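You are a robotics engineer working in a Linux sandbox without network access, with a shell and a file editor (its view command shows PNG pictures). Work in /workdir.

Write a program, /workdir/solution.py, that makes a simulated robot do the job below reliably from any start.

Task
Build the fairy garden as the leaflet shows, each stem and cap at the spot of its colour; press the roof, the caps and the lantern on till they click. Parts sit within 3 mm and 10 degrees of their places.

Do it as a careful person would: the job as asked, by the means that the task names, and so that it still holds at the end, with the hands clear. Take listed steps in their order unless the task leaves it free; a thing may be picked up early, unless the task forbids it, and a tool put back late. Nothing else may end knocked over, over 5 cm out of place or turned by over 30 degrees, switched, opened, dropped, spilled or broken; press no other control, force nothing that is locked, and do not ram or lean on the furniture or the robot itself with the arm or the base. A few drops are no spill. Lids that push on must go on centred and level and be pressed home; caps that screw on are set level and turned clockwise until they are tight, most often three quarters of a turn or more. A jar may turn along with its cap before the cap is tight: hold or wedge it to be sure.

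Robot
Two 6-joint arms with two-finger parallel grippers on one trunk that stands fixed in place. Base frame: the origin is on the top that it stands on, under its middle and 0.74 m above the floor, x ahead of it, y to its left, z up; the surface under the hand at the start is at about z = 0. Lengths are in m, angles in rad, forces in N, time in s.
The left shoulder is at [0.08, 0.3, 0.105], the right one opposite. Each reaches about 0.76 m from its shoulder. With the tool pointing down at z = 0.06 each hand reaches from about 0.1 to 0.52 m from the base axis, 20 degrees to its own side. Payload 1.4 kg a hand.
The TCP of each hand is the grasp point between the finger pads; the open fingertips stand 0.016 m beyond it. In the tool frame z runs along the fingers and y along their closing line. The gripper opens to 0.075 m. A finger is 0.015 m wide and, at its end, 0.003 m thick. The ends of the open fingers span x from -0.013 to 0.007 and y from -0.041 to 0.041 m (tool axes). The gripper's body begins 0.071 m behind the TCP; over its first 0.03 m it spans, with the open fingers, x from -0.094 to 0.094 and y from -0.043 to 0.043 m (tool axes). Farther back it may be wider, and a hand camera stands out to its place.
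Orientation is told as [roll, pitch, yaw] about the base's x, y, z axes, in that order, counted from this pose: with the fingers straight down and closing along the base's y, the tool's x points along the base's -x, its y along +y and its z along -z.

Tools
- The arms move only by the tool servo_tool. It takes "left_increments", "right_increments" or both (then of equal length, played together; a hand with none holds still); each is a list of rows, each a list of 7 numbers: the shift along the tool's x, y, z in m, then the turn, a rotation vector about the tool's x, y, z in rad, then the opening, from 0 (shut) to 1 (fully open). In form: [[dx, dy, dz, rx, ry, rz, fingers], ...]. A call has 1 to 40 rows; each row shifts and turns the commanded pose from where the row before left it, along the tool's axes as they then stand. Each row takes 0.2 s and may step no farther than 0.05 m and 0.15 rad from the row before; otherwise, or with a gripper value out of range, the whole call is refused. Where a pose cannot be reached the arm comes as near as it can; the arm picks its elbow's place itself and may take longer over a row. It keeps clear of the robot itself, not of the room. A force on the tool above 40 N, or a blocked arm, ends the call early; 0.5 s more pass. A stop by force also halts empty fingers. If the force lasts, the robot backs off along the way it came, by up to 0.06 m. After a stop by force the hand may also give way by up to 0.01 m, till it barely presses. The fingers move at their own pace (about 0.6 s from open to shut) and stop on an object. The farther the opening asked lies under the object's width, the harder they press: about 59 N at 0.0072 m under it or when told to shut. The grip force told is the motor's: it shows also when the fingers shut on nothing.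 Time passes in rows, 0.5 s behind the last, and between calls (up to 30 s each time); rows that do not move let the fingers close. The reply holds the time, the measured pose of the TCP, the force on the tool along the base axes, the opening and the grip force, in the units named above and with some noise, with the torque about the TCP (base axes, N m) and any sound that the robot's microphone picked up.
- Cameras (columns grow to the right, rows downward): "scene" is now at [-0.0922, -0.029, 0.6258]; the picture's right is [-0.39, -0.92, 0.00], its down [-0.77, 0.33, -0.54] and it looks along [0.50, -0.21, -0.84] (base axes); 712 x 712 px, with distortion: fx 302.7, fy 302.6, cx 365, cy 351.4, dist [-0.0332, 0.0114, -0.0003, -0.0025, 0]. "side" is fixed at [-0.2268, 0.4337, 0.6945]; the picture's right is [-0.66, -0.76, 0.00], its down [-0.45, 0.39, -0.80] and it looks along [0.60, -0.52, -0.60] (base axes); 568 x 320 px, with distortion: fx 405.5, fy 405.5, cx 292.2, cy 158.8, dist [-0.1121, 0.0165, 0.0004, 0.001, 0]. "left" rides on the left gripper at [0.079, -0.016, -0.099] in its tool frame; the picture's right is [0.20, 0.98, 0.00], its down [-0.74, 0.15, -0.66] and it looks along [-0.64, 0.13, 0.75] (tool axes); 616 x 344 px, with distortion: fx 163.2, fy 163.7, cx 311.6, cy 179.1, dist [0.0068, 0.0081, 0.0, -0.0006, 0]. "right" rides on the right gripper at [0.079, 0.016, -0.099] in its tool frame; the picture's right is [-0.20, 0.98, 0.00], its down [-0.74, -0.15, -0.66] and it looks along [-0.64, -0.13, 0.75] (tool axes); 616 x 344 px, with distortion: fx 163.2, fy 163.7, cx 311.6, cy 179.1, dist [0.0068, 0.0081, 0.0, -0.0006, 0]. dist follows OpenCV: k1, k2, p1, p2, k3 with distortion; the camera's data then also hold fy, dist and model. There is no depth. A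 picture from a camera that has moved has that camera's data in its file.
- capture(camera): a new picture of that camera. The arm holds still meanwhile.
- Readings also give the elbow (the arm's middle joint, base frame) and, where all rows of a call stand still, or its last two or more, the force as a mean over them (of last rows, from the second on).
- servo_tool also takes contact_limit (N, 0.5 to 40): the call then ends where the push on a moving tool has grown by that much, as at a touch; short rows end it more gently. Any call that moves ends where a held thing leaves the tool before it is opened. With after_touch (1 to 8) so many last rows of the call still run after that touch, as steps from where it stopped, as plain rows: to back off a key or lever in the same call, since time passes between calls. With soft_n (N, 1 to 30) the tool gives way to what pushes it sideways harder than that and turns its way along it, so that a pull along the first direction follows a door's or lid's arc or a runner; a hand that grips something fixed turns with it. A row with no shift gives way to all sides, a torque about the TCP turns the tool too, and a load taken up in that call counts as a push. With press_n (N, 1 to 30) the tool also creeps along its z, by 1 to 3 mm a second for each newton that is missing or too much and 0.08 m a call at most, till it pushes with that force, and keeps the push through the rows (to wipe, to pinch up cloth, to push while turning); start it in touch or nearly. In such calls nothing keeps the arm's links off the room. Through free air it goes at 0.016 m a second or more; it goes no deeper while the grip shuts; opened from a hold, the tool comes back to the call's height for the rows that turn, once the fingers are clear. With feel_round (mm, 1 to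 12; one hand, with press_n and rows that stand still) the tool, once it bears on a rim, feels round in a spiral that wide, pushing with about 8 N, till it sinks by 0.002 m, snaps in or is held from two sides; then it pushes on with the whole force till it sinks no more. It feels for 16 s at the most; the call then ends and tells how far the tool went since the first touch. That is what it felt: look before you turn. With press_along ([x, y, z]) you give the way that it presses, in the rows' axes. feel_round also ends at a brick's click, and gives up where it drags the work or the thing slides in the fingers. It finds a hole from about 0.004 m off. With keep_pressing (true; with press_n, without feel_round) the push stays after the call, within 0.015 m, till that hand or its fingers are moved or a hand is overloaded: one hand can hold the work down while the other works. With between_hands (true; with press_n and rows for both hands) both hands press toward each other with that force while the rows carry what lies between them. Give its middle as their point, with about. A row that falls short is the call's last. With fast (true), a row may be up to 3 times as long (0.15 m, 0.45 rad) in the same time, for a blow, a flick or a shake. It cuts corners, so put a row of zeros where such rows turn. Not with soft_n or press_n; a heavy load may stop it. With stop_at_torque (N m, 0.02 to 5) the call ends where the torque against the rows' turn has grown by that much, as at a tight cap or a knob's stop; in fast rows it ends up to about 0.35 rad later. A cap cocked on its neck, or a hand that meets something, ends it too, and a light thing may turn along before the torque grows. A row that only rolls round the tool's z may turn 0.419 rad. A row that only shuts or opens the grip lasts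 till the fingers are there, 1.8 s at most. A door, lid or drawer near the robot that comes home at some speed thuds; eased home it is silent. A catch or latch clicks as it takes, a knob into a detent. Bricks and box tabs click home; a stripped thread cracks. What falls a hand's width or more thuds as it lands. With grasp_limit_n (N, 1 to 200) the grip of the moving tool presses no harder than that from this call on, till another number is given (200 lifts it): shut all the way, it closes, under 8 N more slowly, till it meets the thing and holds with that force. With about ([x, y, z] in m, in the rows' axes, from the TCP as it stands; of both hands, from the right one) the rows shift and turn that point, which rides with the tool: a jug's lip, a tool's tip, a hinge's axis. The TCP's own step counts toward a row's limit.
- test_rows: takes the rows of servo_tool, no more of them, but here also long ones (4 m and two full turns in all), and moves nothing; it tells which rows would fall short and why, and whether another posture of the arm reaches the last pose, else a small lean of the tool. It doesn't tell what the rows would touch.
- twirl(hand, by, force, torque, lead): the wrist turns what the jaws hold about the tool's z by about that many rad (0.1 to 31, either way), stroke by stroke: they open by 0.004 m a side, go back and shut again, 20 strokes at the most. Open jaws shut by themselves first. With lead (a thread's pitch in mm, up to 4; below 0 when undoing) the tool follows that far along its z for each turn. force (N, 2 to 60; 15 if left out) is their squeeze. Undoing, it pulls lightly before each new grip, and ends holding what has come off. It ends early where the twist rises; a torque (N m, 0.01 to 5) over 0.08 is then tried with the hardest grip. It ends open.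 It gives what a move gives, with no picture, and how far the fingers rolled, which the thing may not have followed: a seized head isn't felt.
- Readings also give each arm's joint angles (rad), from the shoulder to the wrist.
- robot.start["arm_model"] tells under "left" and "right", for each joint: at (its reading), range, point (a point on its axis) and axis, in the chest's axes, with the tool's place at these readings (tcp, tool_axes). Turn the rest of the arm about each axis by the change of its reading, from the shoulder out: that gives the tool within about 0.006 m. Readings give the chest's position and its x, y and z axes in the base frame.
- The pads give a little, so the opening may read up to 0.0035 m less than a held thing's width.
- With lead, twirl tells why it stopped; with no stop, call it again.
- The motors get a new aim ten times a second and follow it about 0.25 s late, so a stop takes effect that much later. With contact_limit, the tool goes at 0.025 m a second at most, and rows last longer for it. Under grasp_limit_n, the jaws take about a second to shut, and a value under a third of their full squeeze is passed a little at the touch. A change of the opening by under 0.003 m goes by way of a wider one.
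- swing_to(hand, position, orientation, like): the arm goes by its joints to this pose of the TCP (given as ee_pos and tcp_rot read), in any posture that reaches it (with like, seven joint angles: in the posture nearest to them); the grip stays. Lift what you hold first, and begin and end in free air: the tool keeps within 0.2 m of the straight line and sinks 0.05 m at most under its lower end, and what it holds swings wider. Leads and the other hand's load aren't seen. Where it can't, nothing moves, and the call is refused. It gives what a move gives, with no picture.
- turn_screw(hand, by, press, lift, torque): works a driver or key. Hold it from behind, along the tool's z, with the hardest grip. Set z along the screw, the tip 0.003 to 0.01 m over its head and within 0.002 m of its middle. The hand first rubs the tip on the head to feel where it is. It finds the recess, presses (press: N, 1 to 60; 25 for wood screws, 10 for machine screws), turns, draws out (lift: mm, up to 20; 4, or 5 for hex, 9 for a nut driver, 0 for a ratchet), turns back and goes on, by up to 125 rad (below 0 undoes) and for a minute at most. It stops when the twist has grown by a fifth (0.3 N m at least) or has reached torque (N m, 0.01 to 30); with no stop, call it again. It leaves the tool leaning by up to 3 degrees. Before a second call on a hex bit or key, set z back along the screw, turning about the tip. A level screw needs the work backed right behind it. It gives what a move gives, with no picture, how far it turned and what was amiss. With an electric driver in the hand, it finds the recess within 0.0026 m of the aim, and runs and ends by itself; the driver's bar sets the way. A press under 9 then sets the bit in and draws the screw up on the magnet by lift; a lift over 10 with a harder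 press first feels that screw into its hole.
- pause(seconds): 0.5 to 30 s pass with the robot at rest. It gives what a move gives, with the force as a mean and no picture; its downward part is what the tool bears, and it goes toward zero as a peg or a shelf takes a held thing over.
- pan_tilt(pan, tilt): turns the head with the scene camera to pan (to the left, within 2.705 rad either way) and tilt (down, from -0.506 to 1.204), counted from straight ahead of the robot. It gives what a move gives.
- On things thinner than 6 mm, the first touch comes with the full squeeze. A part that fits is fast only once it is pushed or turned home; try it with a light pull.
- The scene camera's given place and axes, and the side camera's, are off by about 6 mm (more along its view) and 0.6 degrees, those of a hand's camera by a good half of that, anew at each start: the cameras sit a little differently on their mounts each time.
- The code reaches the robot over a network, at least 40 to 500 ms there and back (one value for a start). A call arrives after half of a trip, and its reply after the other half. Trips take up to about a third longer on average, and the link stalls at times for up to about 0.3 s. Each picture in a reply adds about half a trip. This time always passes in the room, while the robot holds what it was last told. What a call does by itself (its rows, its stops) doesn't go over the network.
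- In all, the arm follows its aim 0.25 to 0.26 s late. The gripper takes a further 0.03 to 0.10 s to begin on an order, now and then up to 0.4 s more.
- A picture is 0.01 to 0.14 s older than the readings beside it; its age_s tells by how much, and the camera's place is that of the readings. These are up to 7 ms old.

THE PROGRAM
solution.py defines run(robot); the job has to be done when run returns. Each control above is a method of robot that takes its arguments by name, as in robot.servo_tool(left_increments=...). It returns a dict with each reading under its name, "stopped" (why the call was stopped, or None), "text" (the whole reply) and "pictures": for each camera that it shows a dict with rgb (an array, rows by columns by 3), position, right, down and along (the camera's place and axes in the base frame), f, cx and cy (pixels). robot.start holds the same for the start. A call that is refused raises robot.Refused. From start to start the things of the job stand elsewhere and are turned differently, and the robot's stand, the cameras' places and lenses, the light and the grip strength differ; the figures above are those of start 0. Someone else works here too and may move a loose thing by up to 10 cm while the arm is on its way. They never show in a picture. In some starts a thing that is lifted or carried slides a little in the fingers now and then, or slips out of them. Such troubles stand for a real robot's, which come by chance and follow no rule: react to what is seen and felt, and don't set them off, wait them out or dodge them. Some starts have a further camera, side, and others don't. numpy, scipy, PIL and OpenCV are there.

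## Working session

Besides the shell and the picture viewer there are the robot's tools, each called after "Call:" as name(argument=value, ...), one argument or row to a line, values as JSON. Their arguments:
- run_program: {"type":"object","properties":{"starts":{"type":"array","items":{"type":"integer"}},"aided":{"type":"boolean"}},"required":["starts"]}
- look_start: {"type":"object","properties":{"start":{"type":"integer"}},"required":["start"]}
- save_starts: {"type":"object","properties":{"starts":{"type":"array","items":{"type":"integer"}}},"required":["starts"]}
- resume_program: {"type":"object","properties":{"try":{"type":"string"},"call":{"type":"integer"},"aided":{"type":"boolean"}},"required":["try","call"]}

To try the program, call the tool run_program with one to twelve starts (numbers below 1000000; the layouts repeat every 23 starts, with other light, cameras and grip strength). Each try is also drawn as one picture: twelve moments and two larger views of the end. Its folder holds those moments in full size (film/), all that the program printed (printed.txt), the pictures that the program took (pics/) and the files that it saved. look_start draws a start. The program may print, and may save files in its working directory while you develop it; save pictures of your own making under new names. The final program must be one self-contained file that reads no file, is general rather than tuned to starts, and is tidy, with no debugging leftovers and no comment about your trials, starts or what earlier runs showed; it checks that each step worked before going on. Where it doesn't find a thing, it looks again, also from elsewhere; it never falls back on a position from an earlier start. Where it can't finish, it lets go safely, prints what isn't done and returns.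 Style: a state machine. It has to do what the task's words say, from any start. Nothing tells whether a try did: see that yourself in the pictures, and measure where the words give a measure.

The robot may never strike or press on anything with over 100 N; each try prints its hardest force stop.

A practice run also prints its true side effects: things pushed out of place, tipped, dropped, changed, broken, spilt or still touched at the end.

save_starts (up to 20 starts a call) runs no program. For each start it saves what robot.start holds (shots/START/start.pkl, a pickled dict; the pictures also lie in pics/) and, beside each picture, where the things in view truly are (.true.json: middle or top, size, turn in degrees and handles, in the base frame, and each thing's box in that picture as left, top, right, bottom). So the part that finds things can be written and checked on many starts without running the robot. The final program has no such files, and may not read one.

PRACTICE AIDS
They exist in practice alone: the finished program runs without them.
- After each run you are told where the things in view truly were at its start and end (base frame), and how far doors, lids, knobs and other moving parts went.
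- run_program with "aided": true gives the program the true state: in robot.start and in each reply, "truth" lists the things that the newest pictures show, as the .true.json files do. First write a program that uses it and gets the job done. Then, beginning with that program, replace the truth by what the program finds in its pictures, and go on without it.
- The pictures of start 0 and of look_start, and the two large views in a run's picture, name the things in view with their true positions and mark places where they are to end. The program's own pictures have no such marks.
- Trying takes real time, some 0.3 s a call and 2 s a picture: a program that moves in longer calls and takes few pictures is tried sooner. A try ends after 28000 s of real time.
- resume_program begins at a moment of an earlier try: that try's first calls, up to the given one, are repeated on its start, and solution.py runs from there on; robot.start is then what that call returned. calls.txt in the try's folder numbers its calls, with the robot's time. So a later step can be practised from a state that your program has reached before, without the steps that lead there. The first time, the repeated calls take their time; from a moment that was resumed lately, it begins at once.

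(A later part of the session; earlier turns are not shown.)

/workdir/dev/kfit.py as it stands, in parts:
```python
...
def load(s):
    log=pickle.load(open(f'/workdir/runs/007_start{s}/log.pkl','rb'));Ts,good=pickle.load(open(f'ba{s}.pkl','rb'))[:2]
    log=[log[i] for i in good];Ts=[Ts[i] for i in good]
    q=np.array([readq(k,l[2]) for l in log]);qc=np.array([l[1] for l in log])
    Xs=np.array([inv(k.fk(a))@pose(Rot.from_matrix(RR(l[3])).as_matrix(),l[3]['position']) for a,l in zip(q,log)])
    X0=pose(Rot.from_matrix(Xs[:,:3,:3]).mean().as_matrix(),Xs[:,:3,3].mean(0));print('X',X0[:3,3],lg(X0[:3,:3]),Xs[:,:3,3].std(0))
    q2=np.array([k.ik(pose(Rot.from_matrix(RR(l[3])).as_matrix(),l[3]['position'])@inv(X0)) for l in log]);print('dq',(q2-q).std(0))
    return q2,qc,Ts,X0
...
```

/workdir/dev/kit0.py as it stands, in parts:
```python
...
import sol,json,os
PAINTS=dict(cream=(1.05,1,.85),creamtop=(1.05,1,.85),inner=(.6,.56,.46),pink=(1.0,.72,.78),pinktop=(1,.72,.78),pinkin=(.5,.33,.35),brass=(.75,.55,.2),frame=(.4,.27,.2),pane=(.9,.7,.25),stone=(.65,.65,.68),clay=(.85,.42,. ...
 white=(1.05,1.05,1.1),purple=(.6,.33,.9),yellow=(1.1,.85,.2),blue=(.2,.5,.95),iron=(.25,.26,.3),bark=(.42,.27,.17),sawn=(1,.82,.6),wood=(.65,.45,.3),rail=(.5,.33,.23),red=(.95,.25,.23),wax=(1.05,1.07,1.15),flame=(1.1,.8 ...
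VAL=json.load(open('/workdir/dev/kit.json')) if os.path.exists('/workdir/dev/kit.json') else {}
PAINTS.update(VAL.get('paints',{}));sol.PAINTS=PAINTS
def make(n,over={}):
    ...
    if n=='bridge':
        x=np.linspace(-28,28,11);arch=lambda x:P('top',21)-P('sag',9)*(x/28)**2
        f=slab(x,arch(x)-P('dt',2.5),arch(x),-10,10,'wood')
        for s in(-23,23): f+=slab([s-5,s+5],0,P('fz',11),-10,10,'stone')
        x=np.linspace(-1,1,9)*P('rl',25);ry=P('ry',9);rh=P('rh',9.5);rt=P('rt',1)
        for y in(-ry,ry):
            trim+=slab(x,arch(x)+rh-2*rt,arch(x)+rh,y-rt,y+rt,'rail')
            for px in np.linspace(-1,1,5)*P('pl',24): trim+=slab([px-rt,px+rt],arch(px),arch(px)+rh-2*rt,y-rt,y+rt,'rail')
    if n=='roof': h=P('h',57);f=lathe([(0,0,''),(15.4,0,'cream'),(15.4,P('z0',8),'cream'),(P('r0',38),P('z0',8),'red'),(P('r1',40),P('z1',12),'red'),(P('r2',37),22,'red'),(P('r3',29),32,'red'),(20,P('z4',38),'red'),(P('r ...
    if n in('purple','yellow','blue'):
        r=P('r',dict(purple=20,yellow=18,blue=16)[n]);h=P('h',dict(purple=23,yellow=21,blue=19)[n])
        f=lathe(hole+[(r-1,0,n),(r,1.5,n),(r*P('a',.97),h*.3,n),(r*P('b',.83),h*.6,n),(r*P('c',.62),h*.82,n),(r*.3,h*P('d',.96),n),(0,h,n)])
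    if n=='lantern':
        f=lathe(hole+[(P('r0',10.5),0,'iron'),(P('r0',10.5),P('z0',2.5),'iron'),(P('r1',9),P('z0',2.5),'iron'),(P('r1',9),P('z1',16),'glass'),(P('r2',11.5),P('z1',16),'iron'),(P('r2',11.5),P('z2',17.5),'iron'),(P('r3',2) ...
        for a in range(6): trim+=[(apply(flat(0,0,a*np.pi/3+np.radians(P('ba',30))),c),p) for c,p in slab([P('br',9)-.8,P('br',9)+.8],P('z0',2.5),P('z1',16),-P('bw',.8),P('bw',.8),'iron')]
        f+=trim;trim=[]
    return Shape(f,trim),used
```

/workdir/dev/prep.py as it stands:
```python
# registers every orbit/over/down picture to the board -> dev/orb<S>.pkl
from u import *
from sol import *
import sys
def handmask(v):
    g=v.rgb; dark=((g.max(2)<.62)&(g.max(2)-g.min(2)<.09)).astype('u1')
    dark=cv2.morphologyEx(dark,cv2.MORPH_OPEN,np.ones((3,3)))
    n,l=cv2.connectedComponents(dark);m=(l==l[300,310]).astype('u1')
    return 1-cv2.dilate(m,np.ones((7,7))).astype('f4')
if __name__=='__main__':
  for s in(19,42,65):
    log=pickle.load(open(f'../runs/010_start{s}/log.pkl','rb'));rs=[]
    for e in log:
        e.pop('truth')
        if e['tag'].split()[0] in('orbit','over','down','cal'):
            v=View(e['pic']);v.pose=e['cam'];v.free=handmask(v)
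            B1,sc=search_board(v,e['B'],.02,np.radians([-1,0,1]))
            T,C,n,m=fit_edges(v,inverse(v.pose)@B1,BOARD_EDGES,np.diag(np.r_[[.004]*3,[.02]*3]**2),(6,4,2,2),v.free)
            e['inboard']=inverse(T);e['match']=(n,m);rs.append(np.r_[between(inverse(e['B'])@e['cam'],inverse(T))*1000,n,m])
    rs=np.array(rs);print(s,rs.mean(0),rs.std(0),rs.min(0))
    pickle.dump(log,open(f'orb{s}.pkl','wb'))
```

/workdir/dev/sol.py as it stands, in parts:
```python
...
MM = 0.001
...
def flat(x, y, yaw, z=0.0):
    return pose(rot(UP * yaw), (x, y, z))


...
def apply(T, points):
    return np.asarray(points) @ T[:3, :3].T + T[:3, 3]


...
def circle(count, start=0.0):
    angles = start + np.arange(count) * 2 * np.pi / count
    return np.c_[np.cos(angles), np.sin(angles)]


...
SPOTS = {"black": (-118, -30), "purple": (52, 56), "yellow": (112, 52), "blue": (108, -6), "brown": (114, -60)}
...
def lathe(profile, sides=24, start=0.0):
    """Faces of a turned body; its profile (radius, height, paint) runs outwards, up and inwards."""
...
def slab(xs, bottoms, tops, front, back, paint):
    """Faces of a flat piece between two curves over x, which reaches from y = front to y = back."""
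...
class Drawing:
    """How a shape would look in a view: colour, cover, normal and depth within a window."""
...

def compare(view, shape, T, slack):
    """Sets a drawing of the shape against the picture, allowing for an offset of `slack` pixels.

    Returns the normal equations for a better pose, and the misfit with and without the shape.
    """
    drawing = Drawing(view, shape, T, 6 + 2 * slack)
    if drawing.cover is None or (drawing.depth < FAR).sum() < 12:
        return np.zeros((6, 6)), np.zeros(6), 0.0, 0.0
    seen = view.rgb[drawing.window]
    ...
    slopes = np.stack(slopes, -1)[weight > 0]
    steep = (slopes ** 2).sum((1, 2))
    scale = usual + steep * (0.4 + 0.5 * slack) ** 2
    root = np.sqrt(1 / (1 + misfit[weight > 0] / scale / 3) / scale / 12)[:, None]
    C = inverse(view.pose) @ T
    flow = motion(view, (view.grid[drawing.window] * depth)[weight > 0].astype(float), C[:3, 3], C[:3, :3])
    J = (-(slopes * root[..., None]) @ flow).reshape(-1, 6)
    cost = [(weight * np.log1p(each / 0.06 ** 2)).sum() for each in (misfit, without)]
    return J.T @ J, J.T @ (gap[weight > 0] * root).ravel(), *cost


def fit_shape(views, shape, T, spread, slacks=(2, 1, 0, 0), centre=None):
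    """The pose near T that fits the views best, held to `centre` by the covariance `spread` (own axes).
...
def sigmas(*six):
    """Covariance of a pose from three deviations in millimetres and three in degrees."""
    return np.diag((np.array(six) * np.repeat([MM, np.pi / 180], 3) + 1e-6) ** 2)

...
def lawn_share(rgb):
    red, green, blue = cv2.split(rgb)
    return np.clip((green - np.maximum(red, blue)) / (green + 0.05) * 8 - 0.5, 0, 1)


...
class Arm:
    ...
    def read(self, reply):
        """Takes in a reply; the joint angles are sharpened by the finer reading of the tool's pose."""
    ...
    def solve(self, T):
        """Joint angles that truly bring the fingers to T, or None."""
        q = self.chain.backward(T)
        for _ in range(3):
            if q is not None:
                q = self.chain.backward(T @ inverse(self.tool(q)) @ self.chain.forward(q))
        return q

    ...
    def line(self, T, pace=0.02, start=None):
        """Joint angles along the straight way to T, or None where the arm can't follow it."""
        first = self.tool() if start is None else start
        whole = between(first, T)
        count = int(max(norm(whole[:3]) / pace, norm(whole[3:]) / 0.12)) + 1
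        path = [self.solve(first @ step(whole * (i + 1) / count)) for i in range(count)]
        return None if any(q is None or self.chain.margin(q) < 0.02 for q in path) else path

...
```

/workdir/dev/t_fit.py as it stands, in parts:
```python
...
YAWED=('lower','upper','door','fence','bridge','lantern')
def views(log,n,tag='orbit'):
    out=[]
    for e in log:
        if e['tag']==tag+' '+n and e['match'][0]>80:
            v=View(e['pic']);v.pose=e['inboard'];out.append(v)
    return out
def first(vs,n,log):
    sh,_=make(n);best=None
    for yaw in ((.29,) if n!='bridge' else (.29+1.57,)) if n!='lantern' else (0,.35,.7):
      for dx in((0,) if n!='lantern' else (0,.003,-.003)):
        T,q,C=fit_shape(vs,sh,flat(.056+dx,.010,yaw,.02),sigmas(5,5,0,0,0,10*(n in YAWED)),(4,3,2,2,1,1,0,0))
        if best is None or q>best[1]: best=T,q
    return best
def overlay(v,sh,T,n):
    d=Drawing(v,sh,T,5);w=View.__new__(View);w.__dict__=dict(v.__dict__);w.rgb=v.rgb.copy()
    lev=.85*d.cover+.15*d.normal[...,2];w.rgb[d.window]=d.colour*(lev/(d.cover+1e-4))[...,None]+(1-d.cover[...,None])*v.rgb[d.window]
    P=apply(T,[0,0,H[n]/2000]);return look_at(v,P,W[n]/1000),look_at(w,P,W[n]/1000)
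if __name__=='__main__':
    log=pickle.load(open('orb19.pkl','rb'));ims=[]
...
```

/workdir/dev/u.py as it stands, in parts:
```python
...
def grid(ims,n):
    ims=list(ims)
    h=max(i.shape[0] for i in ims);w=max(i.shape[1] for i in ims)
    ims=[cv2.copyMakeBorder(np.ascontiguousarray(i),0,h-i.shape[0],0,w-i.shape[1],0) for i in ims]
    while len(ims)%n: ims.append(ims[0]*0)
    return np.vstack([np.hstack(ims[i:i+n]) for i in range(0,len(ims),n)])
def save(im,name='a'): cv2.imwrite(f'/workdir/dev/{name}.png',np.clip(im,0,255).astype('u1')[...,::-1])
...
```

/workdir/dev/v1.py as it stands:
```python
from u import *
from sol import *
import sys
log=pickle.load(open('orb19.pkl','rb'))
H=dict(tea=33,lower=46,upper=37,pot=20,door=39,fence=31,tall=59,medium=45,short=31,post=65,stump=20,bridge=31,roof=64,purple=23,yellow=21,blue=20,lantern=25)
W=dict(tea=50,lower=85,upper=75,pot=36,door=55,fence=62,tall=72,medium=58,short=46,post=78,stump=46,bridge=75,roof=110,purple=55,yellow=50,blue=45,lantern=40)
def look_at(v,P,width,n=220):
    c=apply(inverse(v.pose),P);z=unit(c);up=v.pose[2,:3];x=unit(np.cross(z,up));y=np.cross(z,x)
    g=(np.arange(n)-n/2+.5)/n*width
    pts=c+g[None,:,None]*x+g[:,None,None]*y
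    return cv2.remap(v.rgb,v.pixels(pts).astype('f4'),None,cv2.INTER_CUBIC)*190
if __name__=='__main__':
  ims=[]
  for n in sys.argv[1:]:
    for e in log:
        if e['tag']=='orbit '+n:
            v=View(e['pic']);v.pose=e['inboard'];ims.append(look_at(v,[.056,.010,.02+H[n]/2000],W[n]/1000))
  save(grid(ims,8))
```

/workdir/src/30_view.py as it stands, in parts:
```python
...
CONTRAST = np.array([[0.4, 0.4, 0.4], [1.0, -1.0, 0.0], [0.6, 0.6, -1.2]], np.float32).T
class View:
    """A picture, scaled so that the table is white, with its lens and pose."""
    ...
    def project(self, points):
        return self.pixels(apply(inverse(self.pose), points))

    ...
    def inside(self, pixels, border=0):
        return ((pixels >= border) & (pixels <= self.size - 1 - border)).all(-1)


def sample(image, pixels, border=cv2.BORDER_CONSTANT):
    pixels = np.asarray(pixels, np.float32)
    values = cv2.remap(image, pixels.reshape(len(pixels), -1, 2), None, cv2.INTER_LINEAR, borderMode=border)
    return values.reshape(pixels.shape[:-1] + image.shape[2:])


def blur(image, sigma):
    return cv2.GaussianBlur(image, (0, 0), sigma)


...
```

View /workdir/dev/a.png

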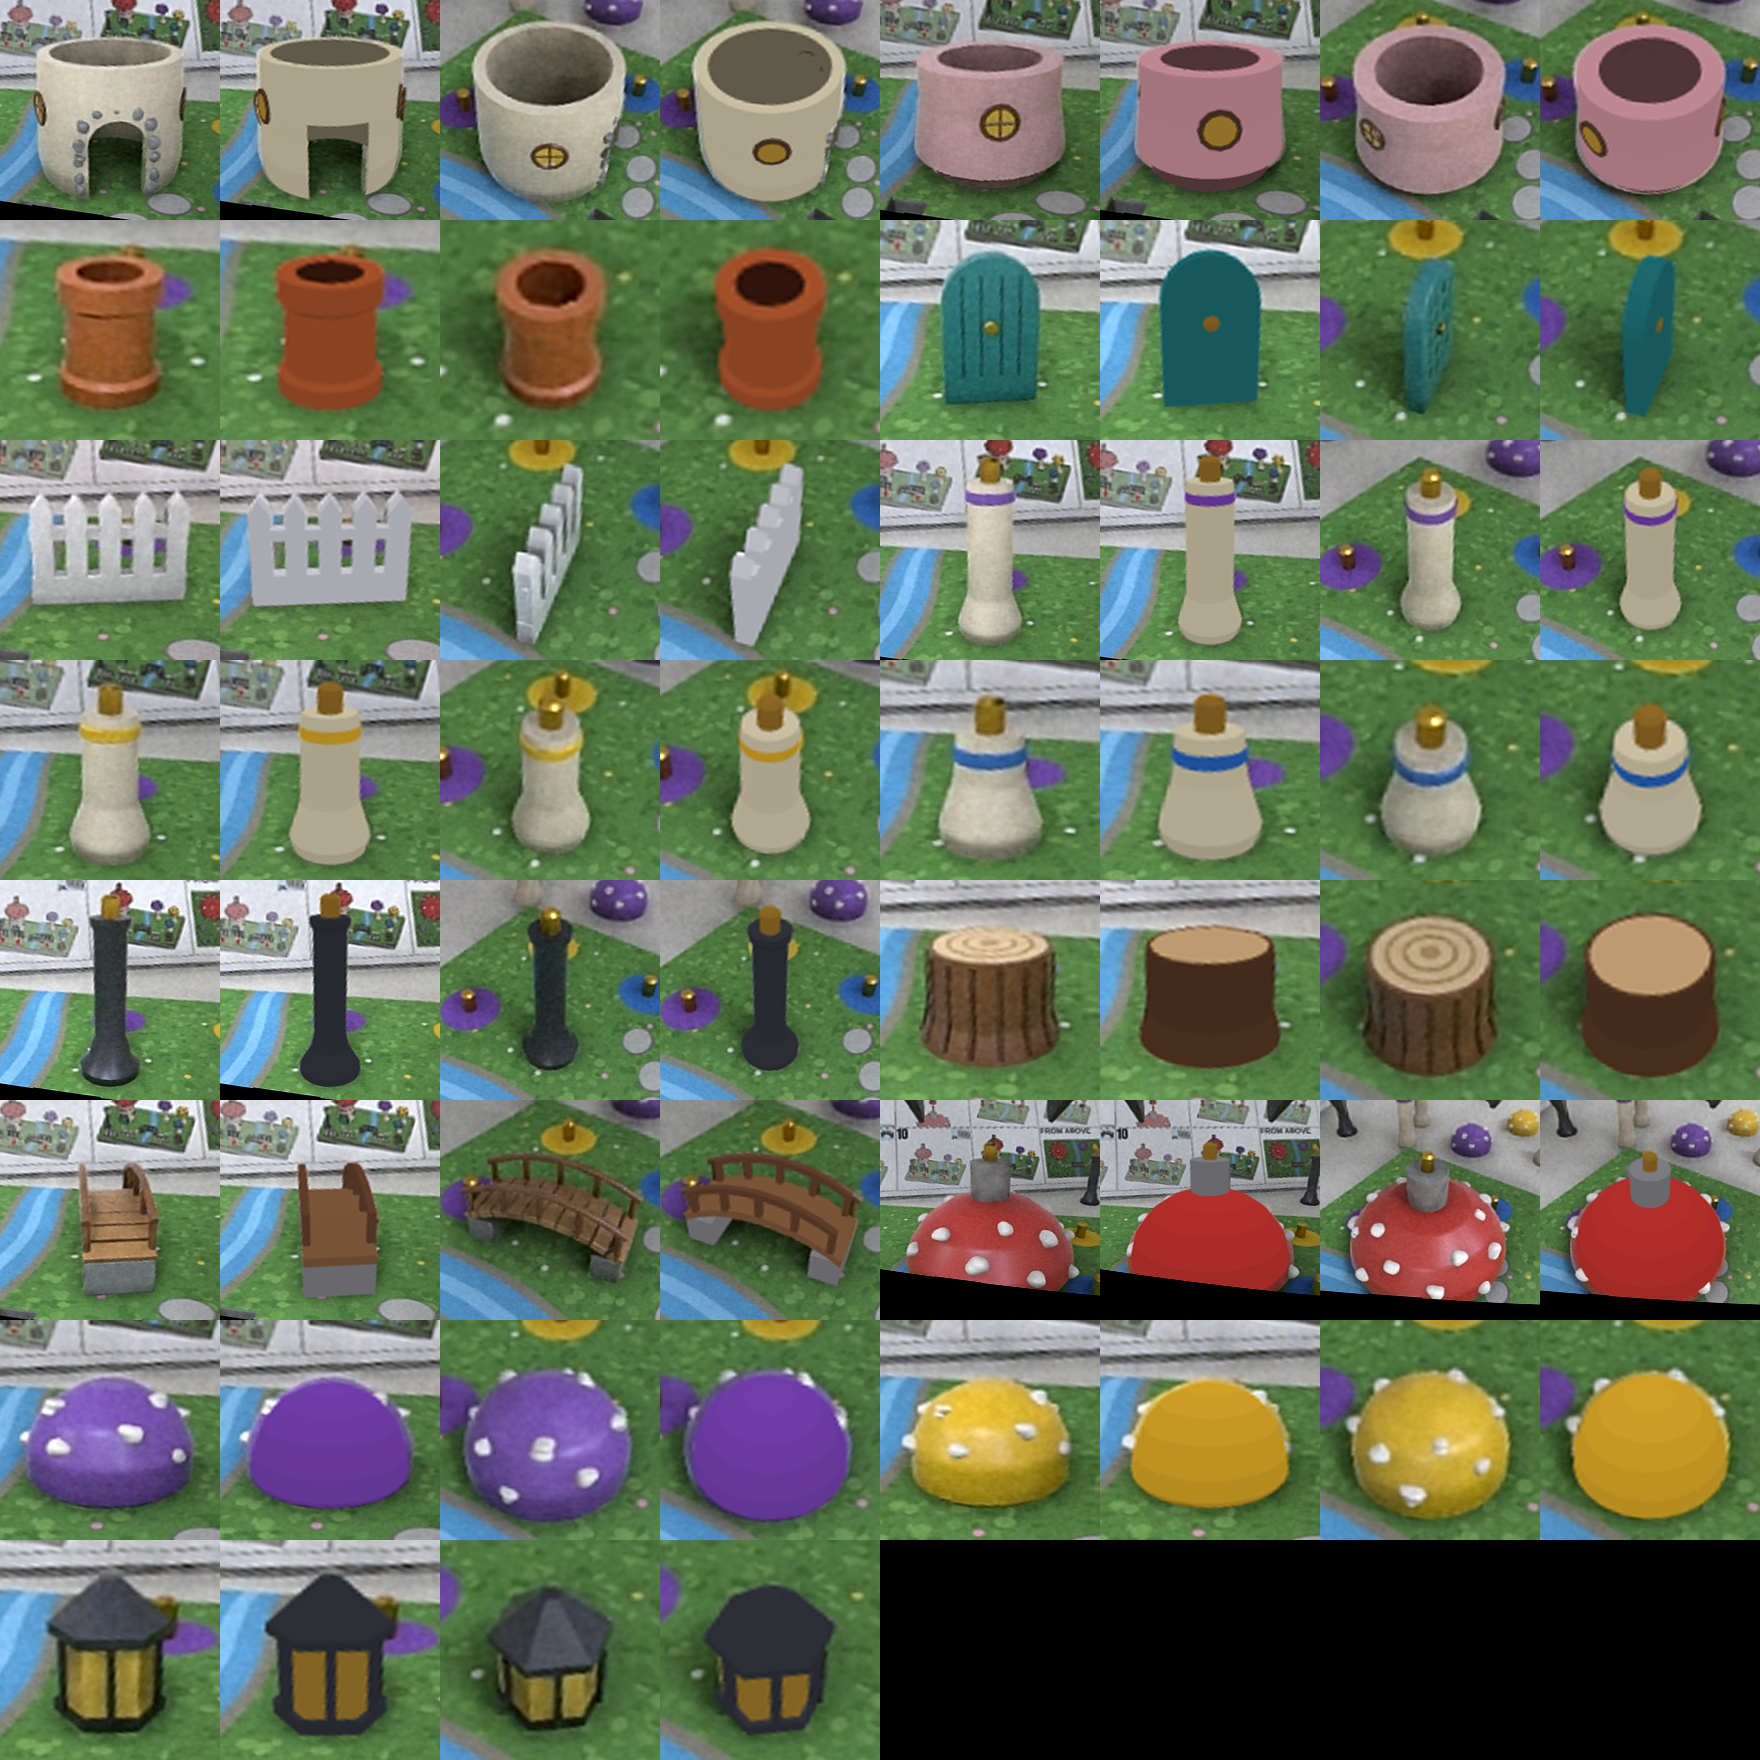

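```bash
cd /workdir/dev && cat > shapefit.py <<'E'
from t_fit import *
import inspect,kit0,json
src=inspect.getsource(sol.compare).replace('def compare','def inner').replace('return J.T @ J, J.T @ (gap[weight > 0] * root).ravel(), *cost','return locals()');exec(src,sol.__dict__);inner=sol.inner
def full(v,d,win):
    a=np.zeros(v.rgb.shape[:2]+(7,),'f4');a[d.window]=np.dstack([d.colour,d.normal,d.cover]);return a[win]
def model(v,sh,T,L):
    a=full(v,Drawing(v,sh,T,6,4),L['drawing'].window);c,nn,cv=blur(a[...,:3],.7),blur(a[...,3:6],.7),blur(a[...,6],.7)[...,None]
    lev=np.clip(L['light'][0]+nn/(cv+1e-4)@L['light'][1:],.35,1.5)[...,None]
    return ((L['shade']*lev*c+(1-cv)*L['behind'])@CONTRAST)[L['weight']>0]*L['root']
def fitpars(n,sets,rounds=4,fixed=()):
    kit0.VAL.pop(n,None);_,p0=make(n);p=dict(p0);keys=[k for k in p if k not in fixed]
    for it in range(rounds):
        sh,_=make(n,p);alts=[[make(n,{**p,k:p[k]+s*(3 if k in('wa','ba') else 1)})[0] for s in(-.25,.25)] for k in keys];sc=np.array([3 if k in('wa','ba') else 1 for k in keys])
        Hh=np.eye(len(keys))/1.5**2;g=Hh@np.array([p0[k]-p[k] for k in keys])/sc;qs=[]
        for s in sets:
            s[1],q,_=fit_shape(s[0],sh,s[1],s[2],(1,0,0));qs.append(round(q,2))
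            for v in s[0]:
                L=inner(v,sh,s[1],0)
                if not isinstance(L,dict): continue
                J=np.stack([(model(v,b,s[1],L)-model(v,a,s[1],L)).ravel()/.5 for a,b in alts],1);Hh=Hh+J.T@J;g=g+J.T@(L['gap'][L['weight']>0]*L['root']).ravel()
        d=np.clip(np.linalg.solve(Hh,g)*1.3,-1,1)*sc
        for k,x in zip(keys,d): p[k]=float(p[k]+x)
    sd=np.sqrt(np.diag(np.linalg.inv(Hh)))
    print(n,qs,' '.join(f'{k}={p[k]:.2f}'+('?' if s>.3 else '')+('!' if abs(x)>.15 else '') for k,s,x in zip(keys,sd,d/sc)),flush=True);kit0.VAL[n]=p
def paints(sets):
    out={}
    for n,ss in sets.items():
        sh,_=make(n)
        for k,s in enumerate(ss):
            for v in s[0]:
                d=Drawing(v,sh,s[1],3);lev=.85+.15*d.normal[...,2]
                for name,c in PAINTS.items():
                    m=(abs(d.colour-c).max(2)<1e-4).astype('u1');m2=cv2.erode(m,np.ones((3,3)))
                    m=(m2 if m2.sum()>2 else m)>0
                    if m.sum()>2: out.setdefault((name,n),{}).setdefault(k,[]).append(np.median(v.rgb[d.window][m]/lev[m][:,None],0))
    return {k:[np.median(x,0) for x in d.values()] for k,d in out.items()}
if __name__=='__main__':
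    logs=[pickle.load(open(f'orb{s}.pkl','rb')) for s in(19,42,65)];allp={}
    for n in sys.argv[1:] or H:
        if n=='tea': continue
        ss=[]
        for log in logs:
            vs=views(log,n);T,q=first(vs,n,log)
            if q>.3: ss.append([vs,T,sigmas(3,3,0,0,0,5*(n in YAWED))])
        if not ss: print('none',n);continue
        fitpars(n,ss[:2],6);allp.update(paints({n:ss}))
    for k in sorted(allp): print(k,*[c.round(2) for c in allp[k]])
    json.dump(kit0.VAL,open('kit.json','w'))
E
sed -i 's/creamtop=(1.05,1,.85)/creamtop=(1.05,1,.86)/; s/pinktop=(1,.72,.78)/pinktop=(1,.72,.79)/' kit0.py; export OMP_NUM_THREADS=1 OPENBLAS_NUM_THREADS=1; time python3 shapefit.py
```

```text
lower [np.float32(0.66), np.float32(0.65)] ri=22.05 r0=25.10! r1=28.13 z1=8.10 r2=27.87 r3=27.56 z3=29.44 r4=25.96 h=45.88 wd=26.88 wz=28.08 wa=70.02 wr=6.11 wi=4.84
upper [np.float32(0.65), np.float32(0.65)] ri=16.93 rs=19.71 zs=6.66 r0=25.82 r1=23.66 r2=23.33 h=36.92 wa=119.71 wd=23.38 wz=24.03 wr=5.70 wi=4.30
pot [np.float32(0.57), np.float32(0.56)] r0=7.69 z0=2.62 r1=7.02 r2=7.17 z2=14.78 r3=7.79 h=20.02 ri=5.65
door [np.float32(0.61), np.float32(0.62)] w=11.56 z=26.84 h=38.52 t=1.55 kr=1.89 kz=20.84
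fence [np.float32(0.65), np.float32(0.69)] t=2.14 w=2.86 p=9.33 z=28.62 h=31.51 zf=7.79 r0=18.73 r1=22.52 rt=0.03
tall [np.float32(0.69), np.float32(0.71)] h=51.87 r0=9.24 r1=10.98 z1=3.89 r2=7.35 z2=14.19? rb=7.15 b0=5.68 b1=2.51 rt=6.80
medium [np.float32(0.71), np.float32(0.7)] h=37.91 r0=9.14 r1=11.02 z1=4.09 r2=7.31 z2=14.38 rb=7.42 b0=5.38 b1=2.40 rt=6.79
short [np.float32(0.65), np.float32(0.65)] h=23.90 r0=9.26 r1=11.07 z1=4.07 r2=7.54 z2=14.10 rb=7.39 b0=5.51 b1=2.31 rt=6.78
post [np.float32(0.75), np.float32(0.76)] h=57.85 r0=11.14 z0=2.57 r1=6.77 z1=9.57 r2=5.42 r3=5.23 r4=6.63
stump [np.float32(0.64), np.float32(0.66)] r0=14.65 r1=12.99 z1=6.43?! r2=12.55 h=19.86 r3=11.96
bridge [np.float32(0.54), np.float32(0.55)] top=19.41 sag=7.70 dt=1.03 fz=11.08 rl=27.31! ry=9.11 rh=10.77 rt=0.57 pl=25.87
roof [np.float32(0.35), np.float32(0.32)] h=56.25 z0=9.22?! r0=37.51? r1=37.57! z1=9.41! r2=35.37! r3=26.05! z4=35.08 rs=9.53 z5=39.19!
purple [np.float32(0.43), np.float32(0.42)] r=18.28! h=21.35! a=1.12 b=1.01 c=0.81 d=1.28
yellow [np.float32(0.49), np.float32(0.48)] r=16.66! h=19.64! a=1.06 b=0.94 c=0.79 d=1.29
none blue
lantern [np.float32(0.62)] r0=9.50 z0=3.03 r1=9.40 z1=15.85 r2=10.94 z2=17.86 r3=1.09? h=26.63? br=9.57 bw=0.39 ba=30.08
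('bark', 'stump') [0.45 0.35 0.21] [0.45 0.34 0.21] [0.41 0.3  0.17]
('blue', 'short') [0.28 0.53 0.88] [0.3  0.51 0.85] [0.3  0.52 0.82]
('brass', 'door') [0.42 0.48 0.21] [0.51 0.56 0.27] [0.5  0.51 0.29]
('brass', 'medium') [0.66 0.51 0.14] [0.73 0.58 0.18] [0.67 0.53 0.18]
('brass', 'post') [0.62 0.49 0.13] [0.63 0.51 0.16] [0.6  0.49 0.14]
('brass', 'roof') [0.59 0.46 0.14] [0.63 0.51 0.15]
('brass', 'short') [0.66 0.52 0.14] [0.69 0.56 0.17] [0.68 0.54 0.18]
('brass', 'tall') [0.71 0.56 0.16] [0.69 0.54 0.2 ] [0.71 0.57 0.17]
('clay', 'pot') [0.82 0.48 0.23] [0.85 0.51 0.25] [0.79 0.45 0.21]
('clayin', 'pot') [0.4  0.18 0.07] [0.42 0.2  0.07] [0.38 0.17 0.06]
('cream', 'lower') [0.97 0.95 0.84] [0.98 0.95 0.85] [0.95 0.93 0.82]
('cream', 'medium') [1.   0.99 0.87] [1.02 1.   0.88] [0.96 0.94 0.82]
('cream', 'short') [0.98 0.97 0.86] [0.96 0.96 0.86] [0.9 0.9 0.8]
('cream', 'tall') [1.04 1.02 0.9 ] [1.04 1.03 0.91] [1.01 0.99 0.87]
('creamtop', 'lower') [1.03 1.   0.92] [1.03 1.   0.91] [1.02 0.98 0.9 ]
('frame', 'lower') [0.42 0.34 0.2 ] [0.47 0.4  0.26] [0.49 0.44 0.34]
('frame', 'upper') [0.46 0.33 0.23] [0.51 0.39 0.31] [0.48 0.39 0.31]
('glass', 'lantern') [0.76 0.69 0.27]
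('inner', 'lower') [0.56 0.54 0.45] [0.58 0.56 0.46] [0.55 0.53 0.44]
('iron', 'lantern') [0.32 0.35 0.38]
('iron', 'post') [0.23 0.27 0.28] [0.24 0.28 0.28] [0.21 0.26 0.26]
('pane', 'lower') [0.74 0.65 0.34] [0.7  0.6  0.35] [0.72 0.63 0.32]
('pane', 'upper') [0.65 0.56 0.36] [0.7  0.6  0.36] [0.66 0.56 0.33]
('pink', 'upper') [0.96 0.79 0.79] [0.98 0.8  0.81] [0.94 0.76 0.77]
('pinkin', 'upper') [0.51 0.39 0.38] [0.52 0.4  0.4 ] [0.49 0.37 0.35]
('pinktop', 'upper') [0.99 0.8  0.83] [0.98 0.8  0.84] [0.96 0.78 0.81]
('purple', 'purple') [0.63 0.46 0.92] [0.63 0.46 0.92]
('purple', 'tall') [0.62 0.45 0.91] [0.64 0.47 0.93] [0.59 0.43 0.86]
('rail', 'bridge') [0.55 0.41 0.3 ] [0.54 0.4  0.29]
('red', 'roof') [0.89 0.36 0.34] [0.89 0.36 0.35]
('sawn', 'stump') [0.97 0.86 0.67] [0.97 0.85 0.66] [0.9  0.78 0.59]
('stone', 'bridge') [0.48 0.52 0.51] [0.48 0.53 0.51]
('stone', 'roof') [0.58 0.57 0.58] [0.58 0.58 0.59]
('teal', 'door') [0.24 0.6  0.59] [0.23 0.59 0.59] [0.19 0.52 0.5 ]
('white', 'fence') [0.98 1.04 1.05] [0.98 1.03 1.05] [0.95 1.   1.01]
('wood', 'bridge') [0.57 0.44 0.31] [0.58 0.45 0.32]
('yellow', 'medium') [1.11 0.91 0.26] [1.06 0.9  0.25] [0.99 0.84 0.28]
('yellow', 'yellow') [1.1  0.94 0.31] [1.11 0.94 0.32] [0.96 0.81 0.26]
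real	1m22.749s
user	1m21.755s
sys	0m0.708s
```

```bash
cd /workdir/dev && python3 - <<'E'
s=open('kit0.py').read()
s=s.replace("VAL=json","""PAINTS.update(bark=(.45,.33,.22),blue=(.29,.53,.88),brass=(.68,.53,.17),clay=(.83,.48,.25),clayin=(.4,.19,.08),cream=(1,.97,.86),creamtop=(1.03,1,.91),frame=(.45,.34,.24),glass=(.76,.67,.28),inner=(.57,.54,.45),iron=(.27,.29,.31),pane=(.72,.62,.34),pink=(.96,.78,.79),pinkin=(.51,.39,.38),pinktop=(.98,.8,.83),purple=(.63,.46,.92),rail=(.5,.37,.27),red=(.89,.35,.34),sawn=(.96,.84,.66),stone=(.55,.56,.56),teal=(.23,.58,.59),white=(1,1.02,1.05),wood=(.62,.47,.34),yellow=(1.09,.92,.3))
VAL=json""",1)
open('kit0.py','w').write(s)
E
rm kit.json; export OMP_NUM_THREADS=1 OPENBLAS_NUM_THREADS=1; python3 shapefit.py | grep -v "^(" | sed 's/np.float32//g'
```

```text
lower [(0.73), (0.74)] ri=22.03 r0=25.37! r1=28.23 z1=8.15 r2=27.93 r3=27.71 z3=29.55 r4=25.95 h=45.88 wd=26.91 wz=28.08 wa=70.20 wr=6.23 wi=5.00
upper [(0.83), (0.85)] ri=16.90 rs=19.89 zs=6.72 r0=25.93 r1=23.97 r2=23.47 h=36.93 wa=119.36 wd=23.43 wz=24.05 wr=5.74 wi=4.43
pot [(0.7), (0.71)] r0=8.07 z0=2.93 r1=7.36 r2=6.85 z2=14.82 r3=8.17 h=19.98 ri=5.53
door [(0.75), (0.77)] w=11.71 z=26.67 h=38.51 t=1.92 kr=1.79 kz=20.81
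fence [(0.67), (0.71)] t=2.15 w=2.88 p=9.33 z=28.64 h=31.52 zf=7.81 r0=18.72 r1=22.33 rt=-0.08
tall [(0.77), (0.79)] h=51.82 r0=9.34 r1=10.99 z1=3.98 r2=7.34 z2=13.98 rb=7.26 b0=5.65 b1=2.25 rt=6.81
medium [(0.78), (0.78)] h=37.88 r0=9.20 r1=11.03 z1=4.19 r2=7.33 z2=14.13 rb=7.44 b0=5.62 b1=2.04 rt=6.79
short [(0.74), (0.74)] h=23.90 r0=9.21 r1=11.09 z1=4.16 r2=7.48 z2=14.08 rb=7.43 b0=5.65 b1=2.15 rt=6.85
post [(0.77), (0.79)] h=57.87 r0=11.23 z0=2.68 r1=6.85 z1=9.50 r2=5.46 r3=5.24 r4=6.67
stump [(0.72), (0.77)] r0=14.83 r1=13.30 z1=6.45?! r2=12.67 h=19.91 r3=11.90
bridge [(0.64), (0.66)] top=19.66 sag=7.74 dt=1.41 fz=11.12 rl=27.88! ry=9.11 rh=10.68 rt=0.68 pl=25.89
roof [(0.68), (0.67)] h=56.31 z0=9.66?! r0=35.66?! r1=40.54 z1=14.79! r2=36.59 r3=27.00! z4=35.26 rs=9.35 z5=39.65!
purple [(0.72), (0.71)] r=19.75 h=22.42! a=1.09 b=0.97 c=0.76 d=1.07
yellow [(0.67), (0.67)] r=17.58 h=19.93! a=1.03 b=0.92 c=0.77 d=1.10
none blue
lantern [(0.67)] r0=9.61 z0=3.06 r1=9.52 z1=15.94 r2=11.02 z2=17.87 r3=1.26? h=26.40? br=9.62 bw=0.35 ba=29.87
```

```bash
cd /workdir/dev && cat > prof.py <<'E'
from t_fit import *
logs=[pickle.load(open(f'orb{s}.pkl','rb')) for s in(19,42)]
ims=[]
for n,mix in(('purple',(0,-1,1)),('yellow',(1,-.5,-.5)),('roof',(1,-1,0))):
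    acc=[]
    R=dict(purple=25,yellow=25,roof=50)[n];r=np.linspace(0,R,500);z=np.linspace(R*1.1,-R*.1,600)
    for log in logs:
        vs=views(log,n);T,q=first(vs,n,log)
        for v in vs:
            m=v.rgb@np.float32(mix)/(v.rgb.mean(2)+.05);a=circle(48)
            rr=r[::5];zz=z[::5]
            P=np.stack(np.broadcast_arrays(rr[None,:,None]*a[:,0],rr[None,:,None]*a[:,1],zz[:,None,None]),-1)*MM
            px=v.project(apply(T,P));val=sample(m,px);val[~v.inside(px,1)]=9
            # local (3 neighbours) best, so white spots don't carve
            val=np.maximum(np.maximum(val,np.roll(val,1,2)),np.roll(val,-1,2)) if 0 else val
            g=sample(np.float32(lawn_share(v.rgb)),px)
            acc.append(np.sort(g,2)[...,-1])
    im=cv2.resize(np.sort(acc,0)[-3:].mean(0),(500,600),interpolation=cv2.INTER_CUBIC);im=np.dstack([255*(1-im)]*3).clip(0,255).astype('u1')
    st=R/25
    for x in np.arange(0,R+.1,st*5): cv2.line(im,(int(x/R*500)+2,0),(int(x/R*500)+2,600),(255,0,0));y=int((R*1.1-x)/R*500)+2;cv2.line(im,(0,y),(500,y),(255,0,0))
    ims.append(im)
    s=np.sort(acc,0)[-3:].mean(0);print(n,[(round(float(zz[i]),1),round(float(rr[(s[i]<.3).nonzero()[0].max()]),1)) for i in range(len(zz)-10,0,-6) if (s[i]<.3).any()])
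save(grid(ims,3))
E
python3 prof.py
```

```text
purple [(-0.0, 18.5), (1.5, 20.3), (3.0, 20.3), (4.5, 20.3), (6.0, 20.3), (7.5, 20.0), (9.0, 20.0), (10.5, 19.8), (12.0, 19.3), (13.5, 18.5), (15.0, 17.8), (16.5, 17.0), (18.0, 15.8), (19.5, 14.0), (21.0, 12.0), (22.5, 10.3), (24.0, 8.3), (25.5, 6.0), (27.0, 4.0)]
yellow [(-0.0, 16.0), (1.5, 17.5), (3.0, 17.5), (4.5, 17.5), (6.0, 17.8), (7.5, 17.5), (9.0, 17.5), (10.5, 17.0), (12.0, 16.3), (13.5, 15.5), (15.0, 14.8), (16.5, 13.5), (18.0, 11.8), (19.5, 9.5), (21.0, 7.3), (22.5, 5.3), (24.0, 3.5), (25.5, 1.5)]
roof [(-0.1, 39.1), (2.9, 40.1), (5.9, 41.1), (8.9, 42.1), (11.9, 42.1), (14.9, 41.6), (17.9, 40.1), (20.9, 38.6), (23.9, 36.1), (27.0, 34.1), (30.0, 31.1), (33.0, 27.1), (36.0, 23.0), (39.0, 19.5), (42.0, 16.0), (45.0, 13.0), (48.0, 10.5), (51.0, 9.0), (54.0, 8.5)]
```

View /workdir/dev/a.png

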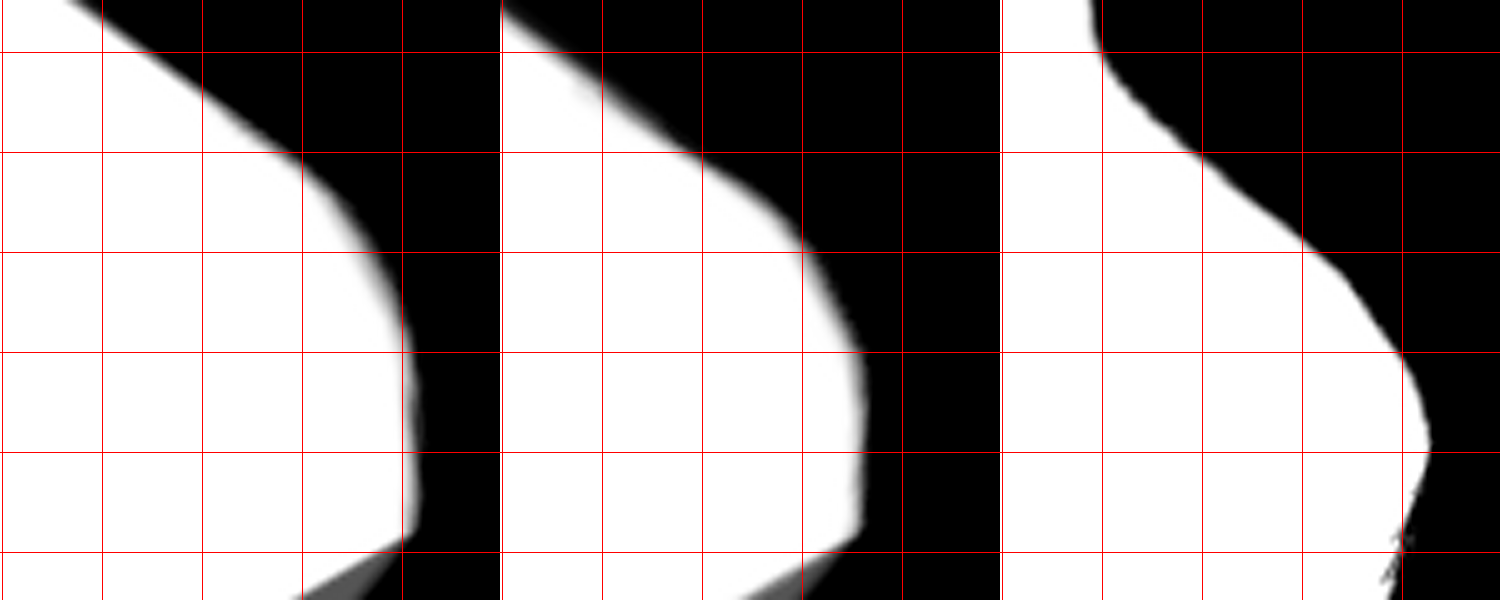

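```bash
cd /workdir/dev && python3 - <<'E'
s=open('kit0.py').read()
a=s.index("    if n in('purple','yellow','blue'):");b=s.index("    if n=='lantern'")
s=s[:a]+"""    if n in('purple','yellow','blue'):
        r=P('r',dict(purple=20,yellow=17.5,blue=15)[n]);h=P('h',dict(purple=15,yellow=13.1,blue=11.3)[n]);z=8
        f=lathe(hole+[(r-1,0,n),(r,1,n)]+[(r*np.cos(a),z+h*np.sin(a),n) for a in np.linspace(0,np.pi/2,6)])
    if n=='peg': f=lathe([(P('r',3),0,''),(P('r',3),P('h',10)-P('c',1),'brass'),(P('rt',2),P('h',10),'brass'),(0,P('h',10),'brass')],12)
    if n=='ring': f=lathe([(P('ro',21),0,''),(P('ro',21),P('h',5)-P('c',.8),'ring'),(P('ro',21)-P('c',.8),P('h',5),'ring'),(P('ri',17.6),P('h',5),'ring'),(P('ri',17.6),0,'ringin')],32);trim=slab([-P('w',8),P('w',8)],0,P('th',5),-P('y',27),-20,'ring')
"""+s[b:]
s=s.replace("VAL=json","PAINTS.update(ring=(.6,.61,.62),ringin=(.35,.38,.35))\nVAL=json",1)
s=s.replace("(P('r0',38),P('z0',8),'red'),(P('r1',40),P('z1',12),'red'),(P('r2',37),22,'red'),(P('r3',29),32,'red'),(20,P('z4',38),'red'),(P('rs',9),P('z5',42),'red')","(P('r0',39),P('z0',8),'red'),(P('r1',41),P('z1',12),'red'),(P('r1b',40),17,'red'),(P('r2',36),24,'red'),(P('r3',30),30,'red'),(20,P('z4',36),'red'),(P('rs',9),P('z5',40),'red')")
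open('kit0.py','w').write(s)
E
cat > sf2.py <<'E'
from shapefit import *
logs=[pickle.load(open(f'orb{s}.pkl','rb')) for s in(19,42)]
l9,_=pickle.load(open('../runs/009_start19/log.pkl','rb'))
def kv(log,tags):
    out=[]
    for e in log:
        if e['tag'] in tags: v=View(e['pic']);v.pose=e['cam'];v.depth[handmask(v)<.5]=0;out.append(v)
    return out
ims=[];allp={}
H.update(peg=10,ring=5);W.update(peg=25,ring=70)
for n,tags,xy in(('tea',('above electric tea light','near electric tea light','at electric tea light','above tea','near tea'),(.078,-.152)),('blue',('above blue','near blue','at blue','near yellow','near lantern','at yellow'),(.2295,-.631))):
    ss=[]
    for log in [l9]+logs:
        vs=kv(log,tags)
        if not vs: continue
        T,q=max((fit_shape(vs,make(n)[0],flat(xy[0]+dx,xy[1]+dy,0),sigmas(5,5,.5,0,0,0),(4,3,2,2,1,1,0))[:2] for dx in(-.005,.005) for dy in(-.005,.005)),key=lambda r:r[1]);print(T[:3,3],q)
        if q>.3: ss.append([vs,T,sigmas(3,3,.3,0,0,0)])
    fitpars(n,ss,6);allp.update(paints({n:ss}));ims+=overlay(ss[0][0][1],make(n)[0],ss[0][1],n)+overlay(ss[0][0][2],make(n)[0],ss[0][1],n)
vs=views(logs[0],'pot')+views(logs[1],'pot')+views(logs[0],'short')
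for s in(0,3):
    for e in pickle.load(open('orb19.pkl','rb'))[:7]: v=View(e['pic']);v.pose=e['inboard'];vs.append(v)
ss=[[vs,flat(*np.array(SPOTS[c])*MM,0,.02),sigmas(2,2,0,0,0,0)] for c in('purple','blue','black')];fitpars('peg',ss,5);print([s[1][:3,3] for s in ss]);ims+=overlay(vs[2],make('peg')[0],ss[0][1],'peg')
ss=[[vs,flat(-.075,.036,0,.02),sigmas(2,2,0,0,0,0)]];fitpars('ring',ss,8);print(ss[0][1][:3,3]);allp.update(paints({'ring':ss}))
for i in(-1,-3,-4): ims+=overlay(vs[i],make('ring')[0],ss[0][1],'ring')
for n in('roof','purple','yellow'):
    ss=[]
    for log in logs: vs=views(log,n);ss.append([vs,first(vs,n,log)[0],sigmas(3,3,0,0,0,0)])
    fitpars(n,ss,5)
for k in sorted(allp): print(k,*[c.round(2) for c in allp[k]])
json.dump(kit0.VAL,open('kit.json','w'));save(grid(ims,8))
E
python3 - <<'E'
import json;v=json.load(open('/workdir/dev/kit.json'));[v.pop(k) for k in('roof','purple','yellow')];json.dump(v,open('/workdir/dev/kit.json','w'))
E
export OMP_NUM_THREADS=1 OPENBLAS_NUM_THREADS=1; python3 sf2.py | sed 's/np.float32//g'
```

```text
[ 0.0776 -0.1524 -0.0007] 0.58300716
[ 0.0771 -0.1526 -0.0003] 0.57787454
[ 0.0767 -0.1522 -0.0003] 0.6018421
tea [(0.61), (0.61), (0.63)] r=16.84 h=15.73 fr=2.01 fw=3.68 fz=22.53? fw2=1.82
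[ 0.2259 -0.6364 -0.0013] 0.041274752
[ 0.2261 -0.6371 -0.0012] -0.10234668
blue [] r=15.00? h=11.30?Traceback (most recent call last):
  File "/workdir/dev/sf2.py", line 18, in <module>
    fitpars(n,ss,6);allp.update(paints({n:ss}));ims+=overlay(ss[0][0][1],make(n)[0],ss[0][1],n)+overlay(ss[0][0][2],make(n)[0],ss[0][1],n)
                                                             ~~^^^
IndexError: list index out of range
```

View /workdir/dev/a.png

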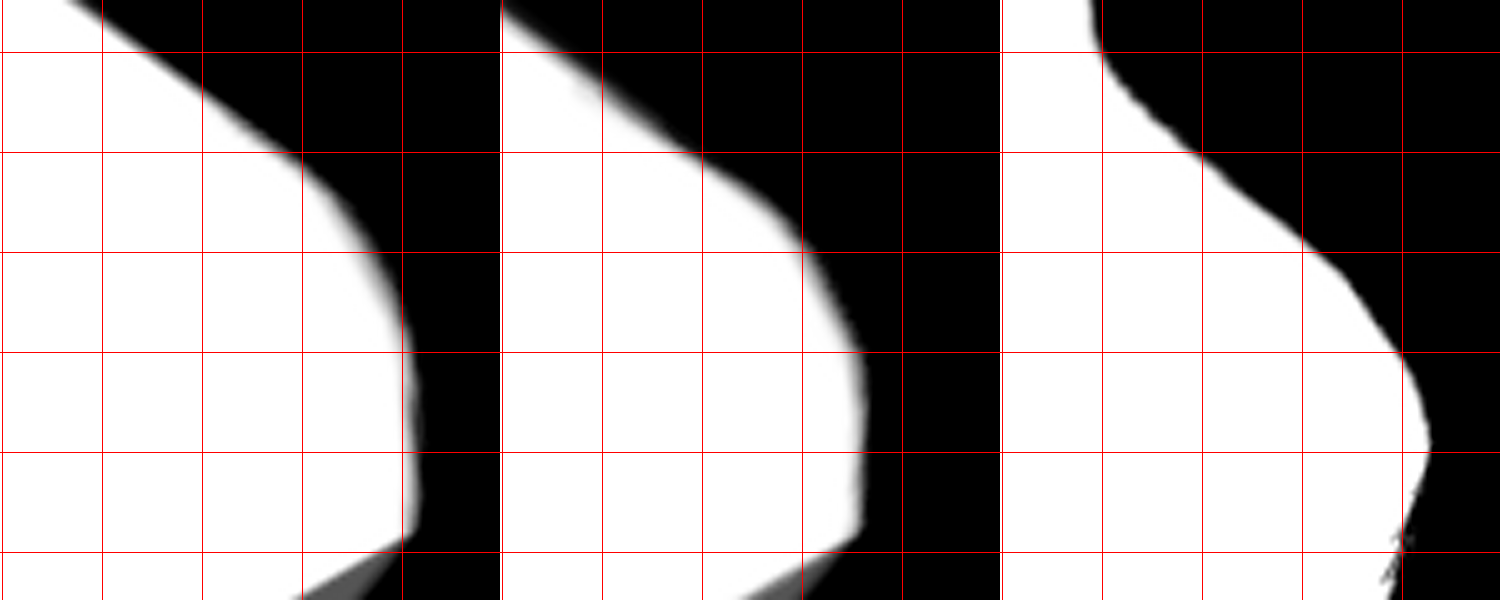

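```bash
cd /workdir/dev && sed -i "s/'near lantern',//; s/if q>.3: ss/if q>.1: ss/" sf2.py; export OMP_NUM_THREADS=1 OPENBLAS_NUM_THREADS=1; python3 sf2.py | sed 's/np.float32//g'
```

```text
[ 0.0776 -0.1524 -0.0007] 0.58300716
[ 0.0771 -0.1526 -0.0003] 0.57787454
[ 0.0767 -0.1522 -0.0003] 0.6018421
tea [(0.61), (0.61), (0.63)] r=16.84 h=15.73 fr=2.01 fw=3.68 fz=22.53? fw2=1.82
[ 0.226  -0.6359 -0.0011] 0.55086523
[ 0.2258 -0.637  -0.0011] 0.5503881
blue [(0.57), (0.59)] r=13.64 h=12.17
peg [(0.44), (0.53), (0.51)] r=2.66 h=9.98 c=1.15 rt=0.03?!
[array([0.0521, 0.056 , 0.02  ]), array([ 0.108, -0.006,  0.02 ]), array([-0.1179, -0.03  ,  0.02  ])]
ring [(0.68)] ro=21.58 h=5.77 c=0.74 ri=17.61 w=7.49 th=4.46 y=27.62
[-0.0751  0.0361  0.02  ]Traceback (most recent call last):
  File "/workdir/dev/sf2.py", line 23, in <module>
    ss=[[vs,flat(-.075,.036,0,.02),sigmas(2,2,0,0,0,0)]];fitpars('ring',ss,8);print(ss[0][1][:3,3]);allp.update(paints({'ring':ss}))
                                                                                                                ~~~~~~^^^^^^^^^^^^^
  File "/workdir/dev/shapefit.py", line 31, in paints
    d=Drawing(v,sh,s[1],3);lev=.85+.15*d.normal[...,2]
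                                       ^^^^^^^^
AttributeError: 'Drawing' object has no attribute 'normal'
```

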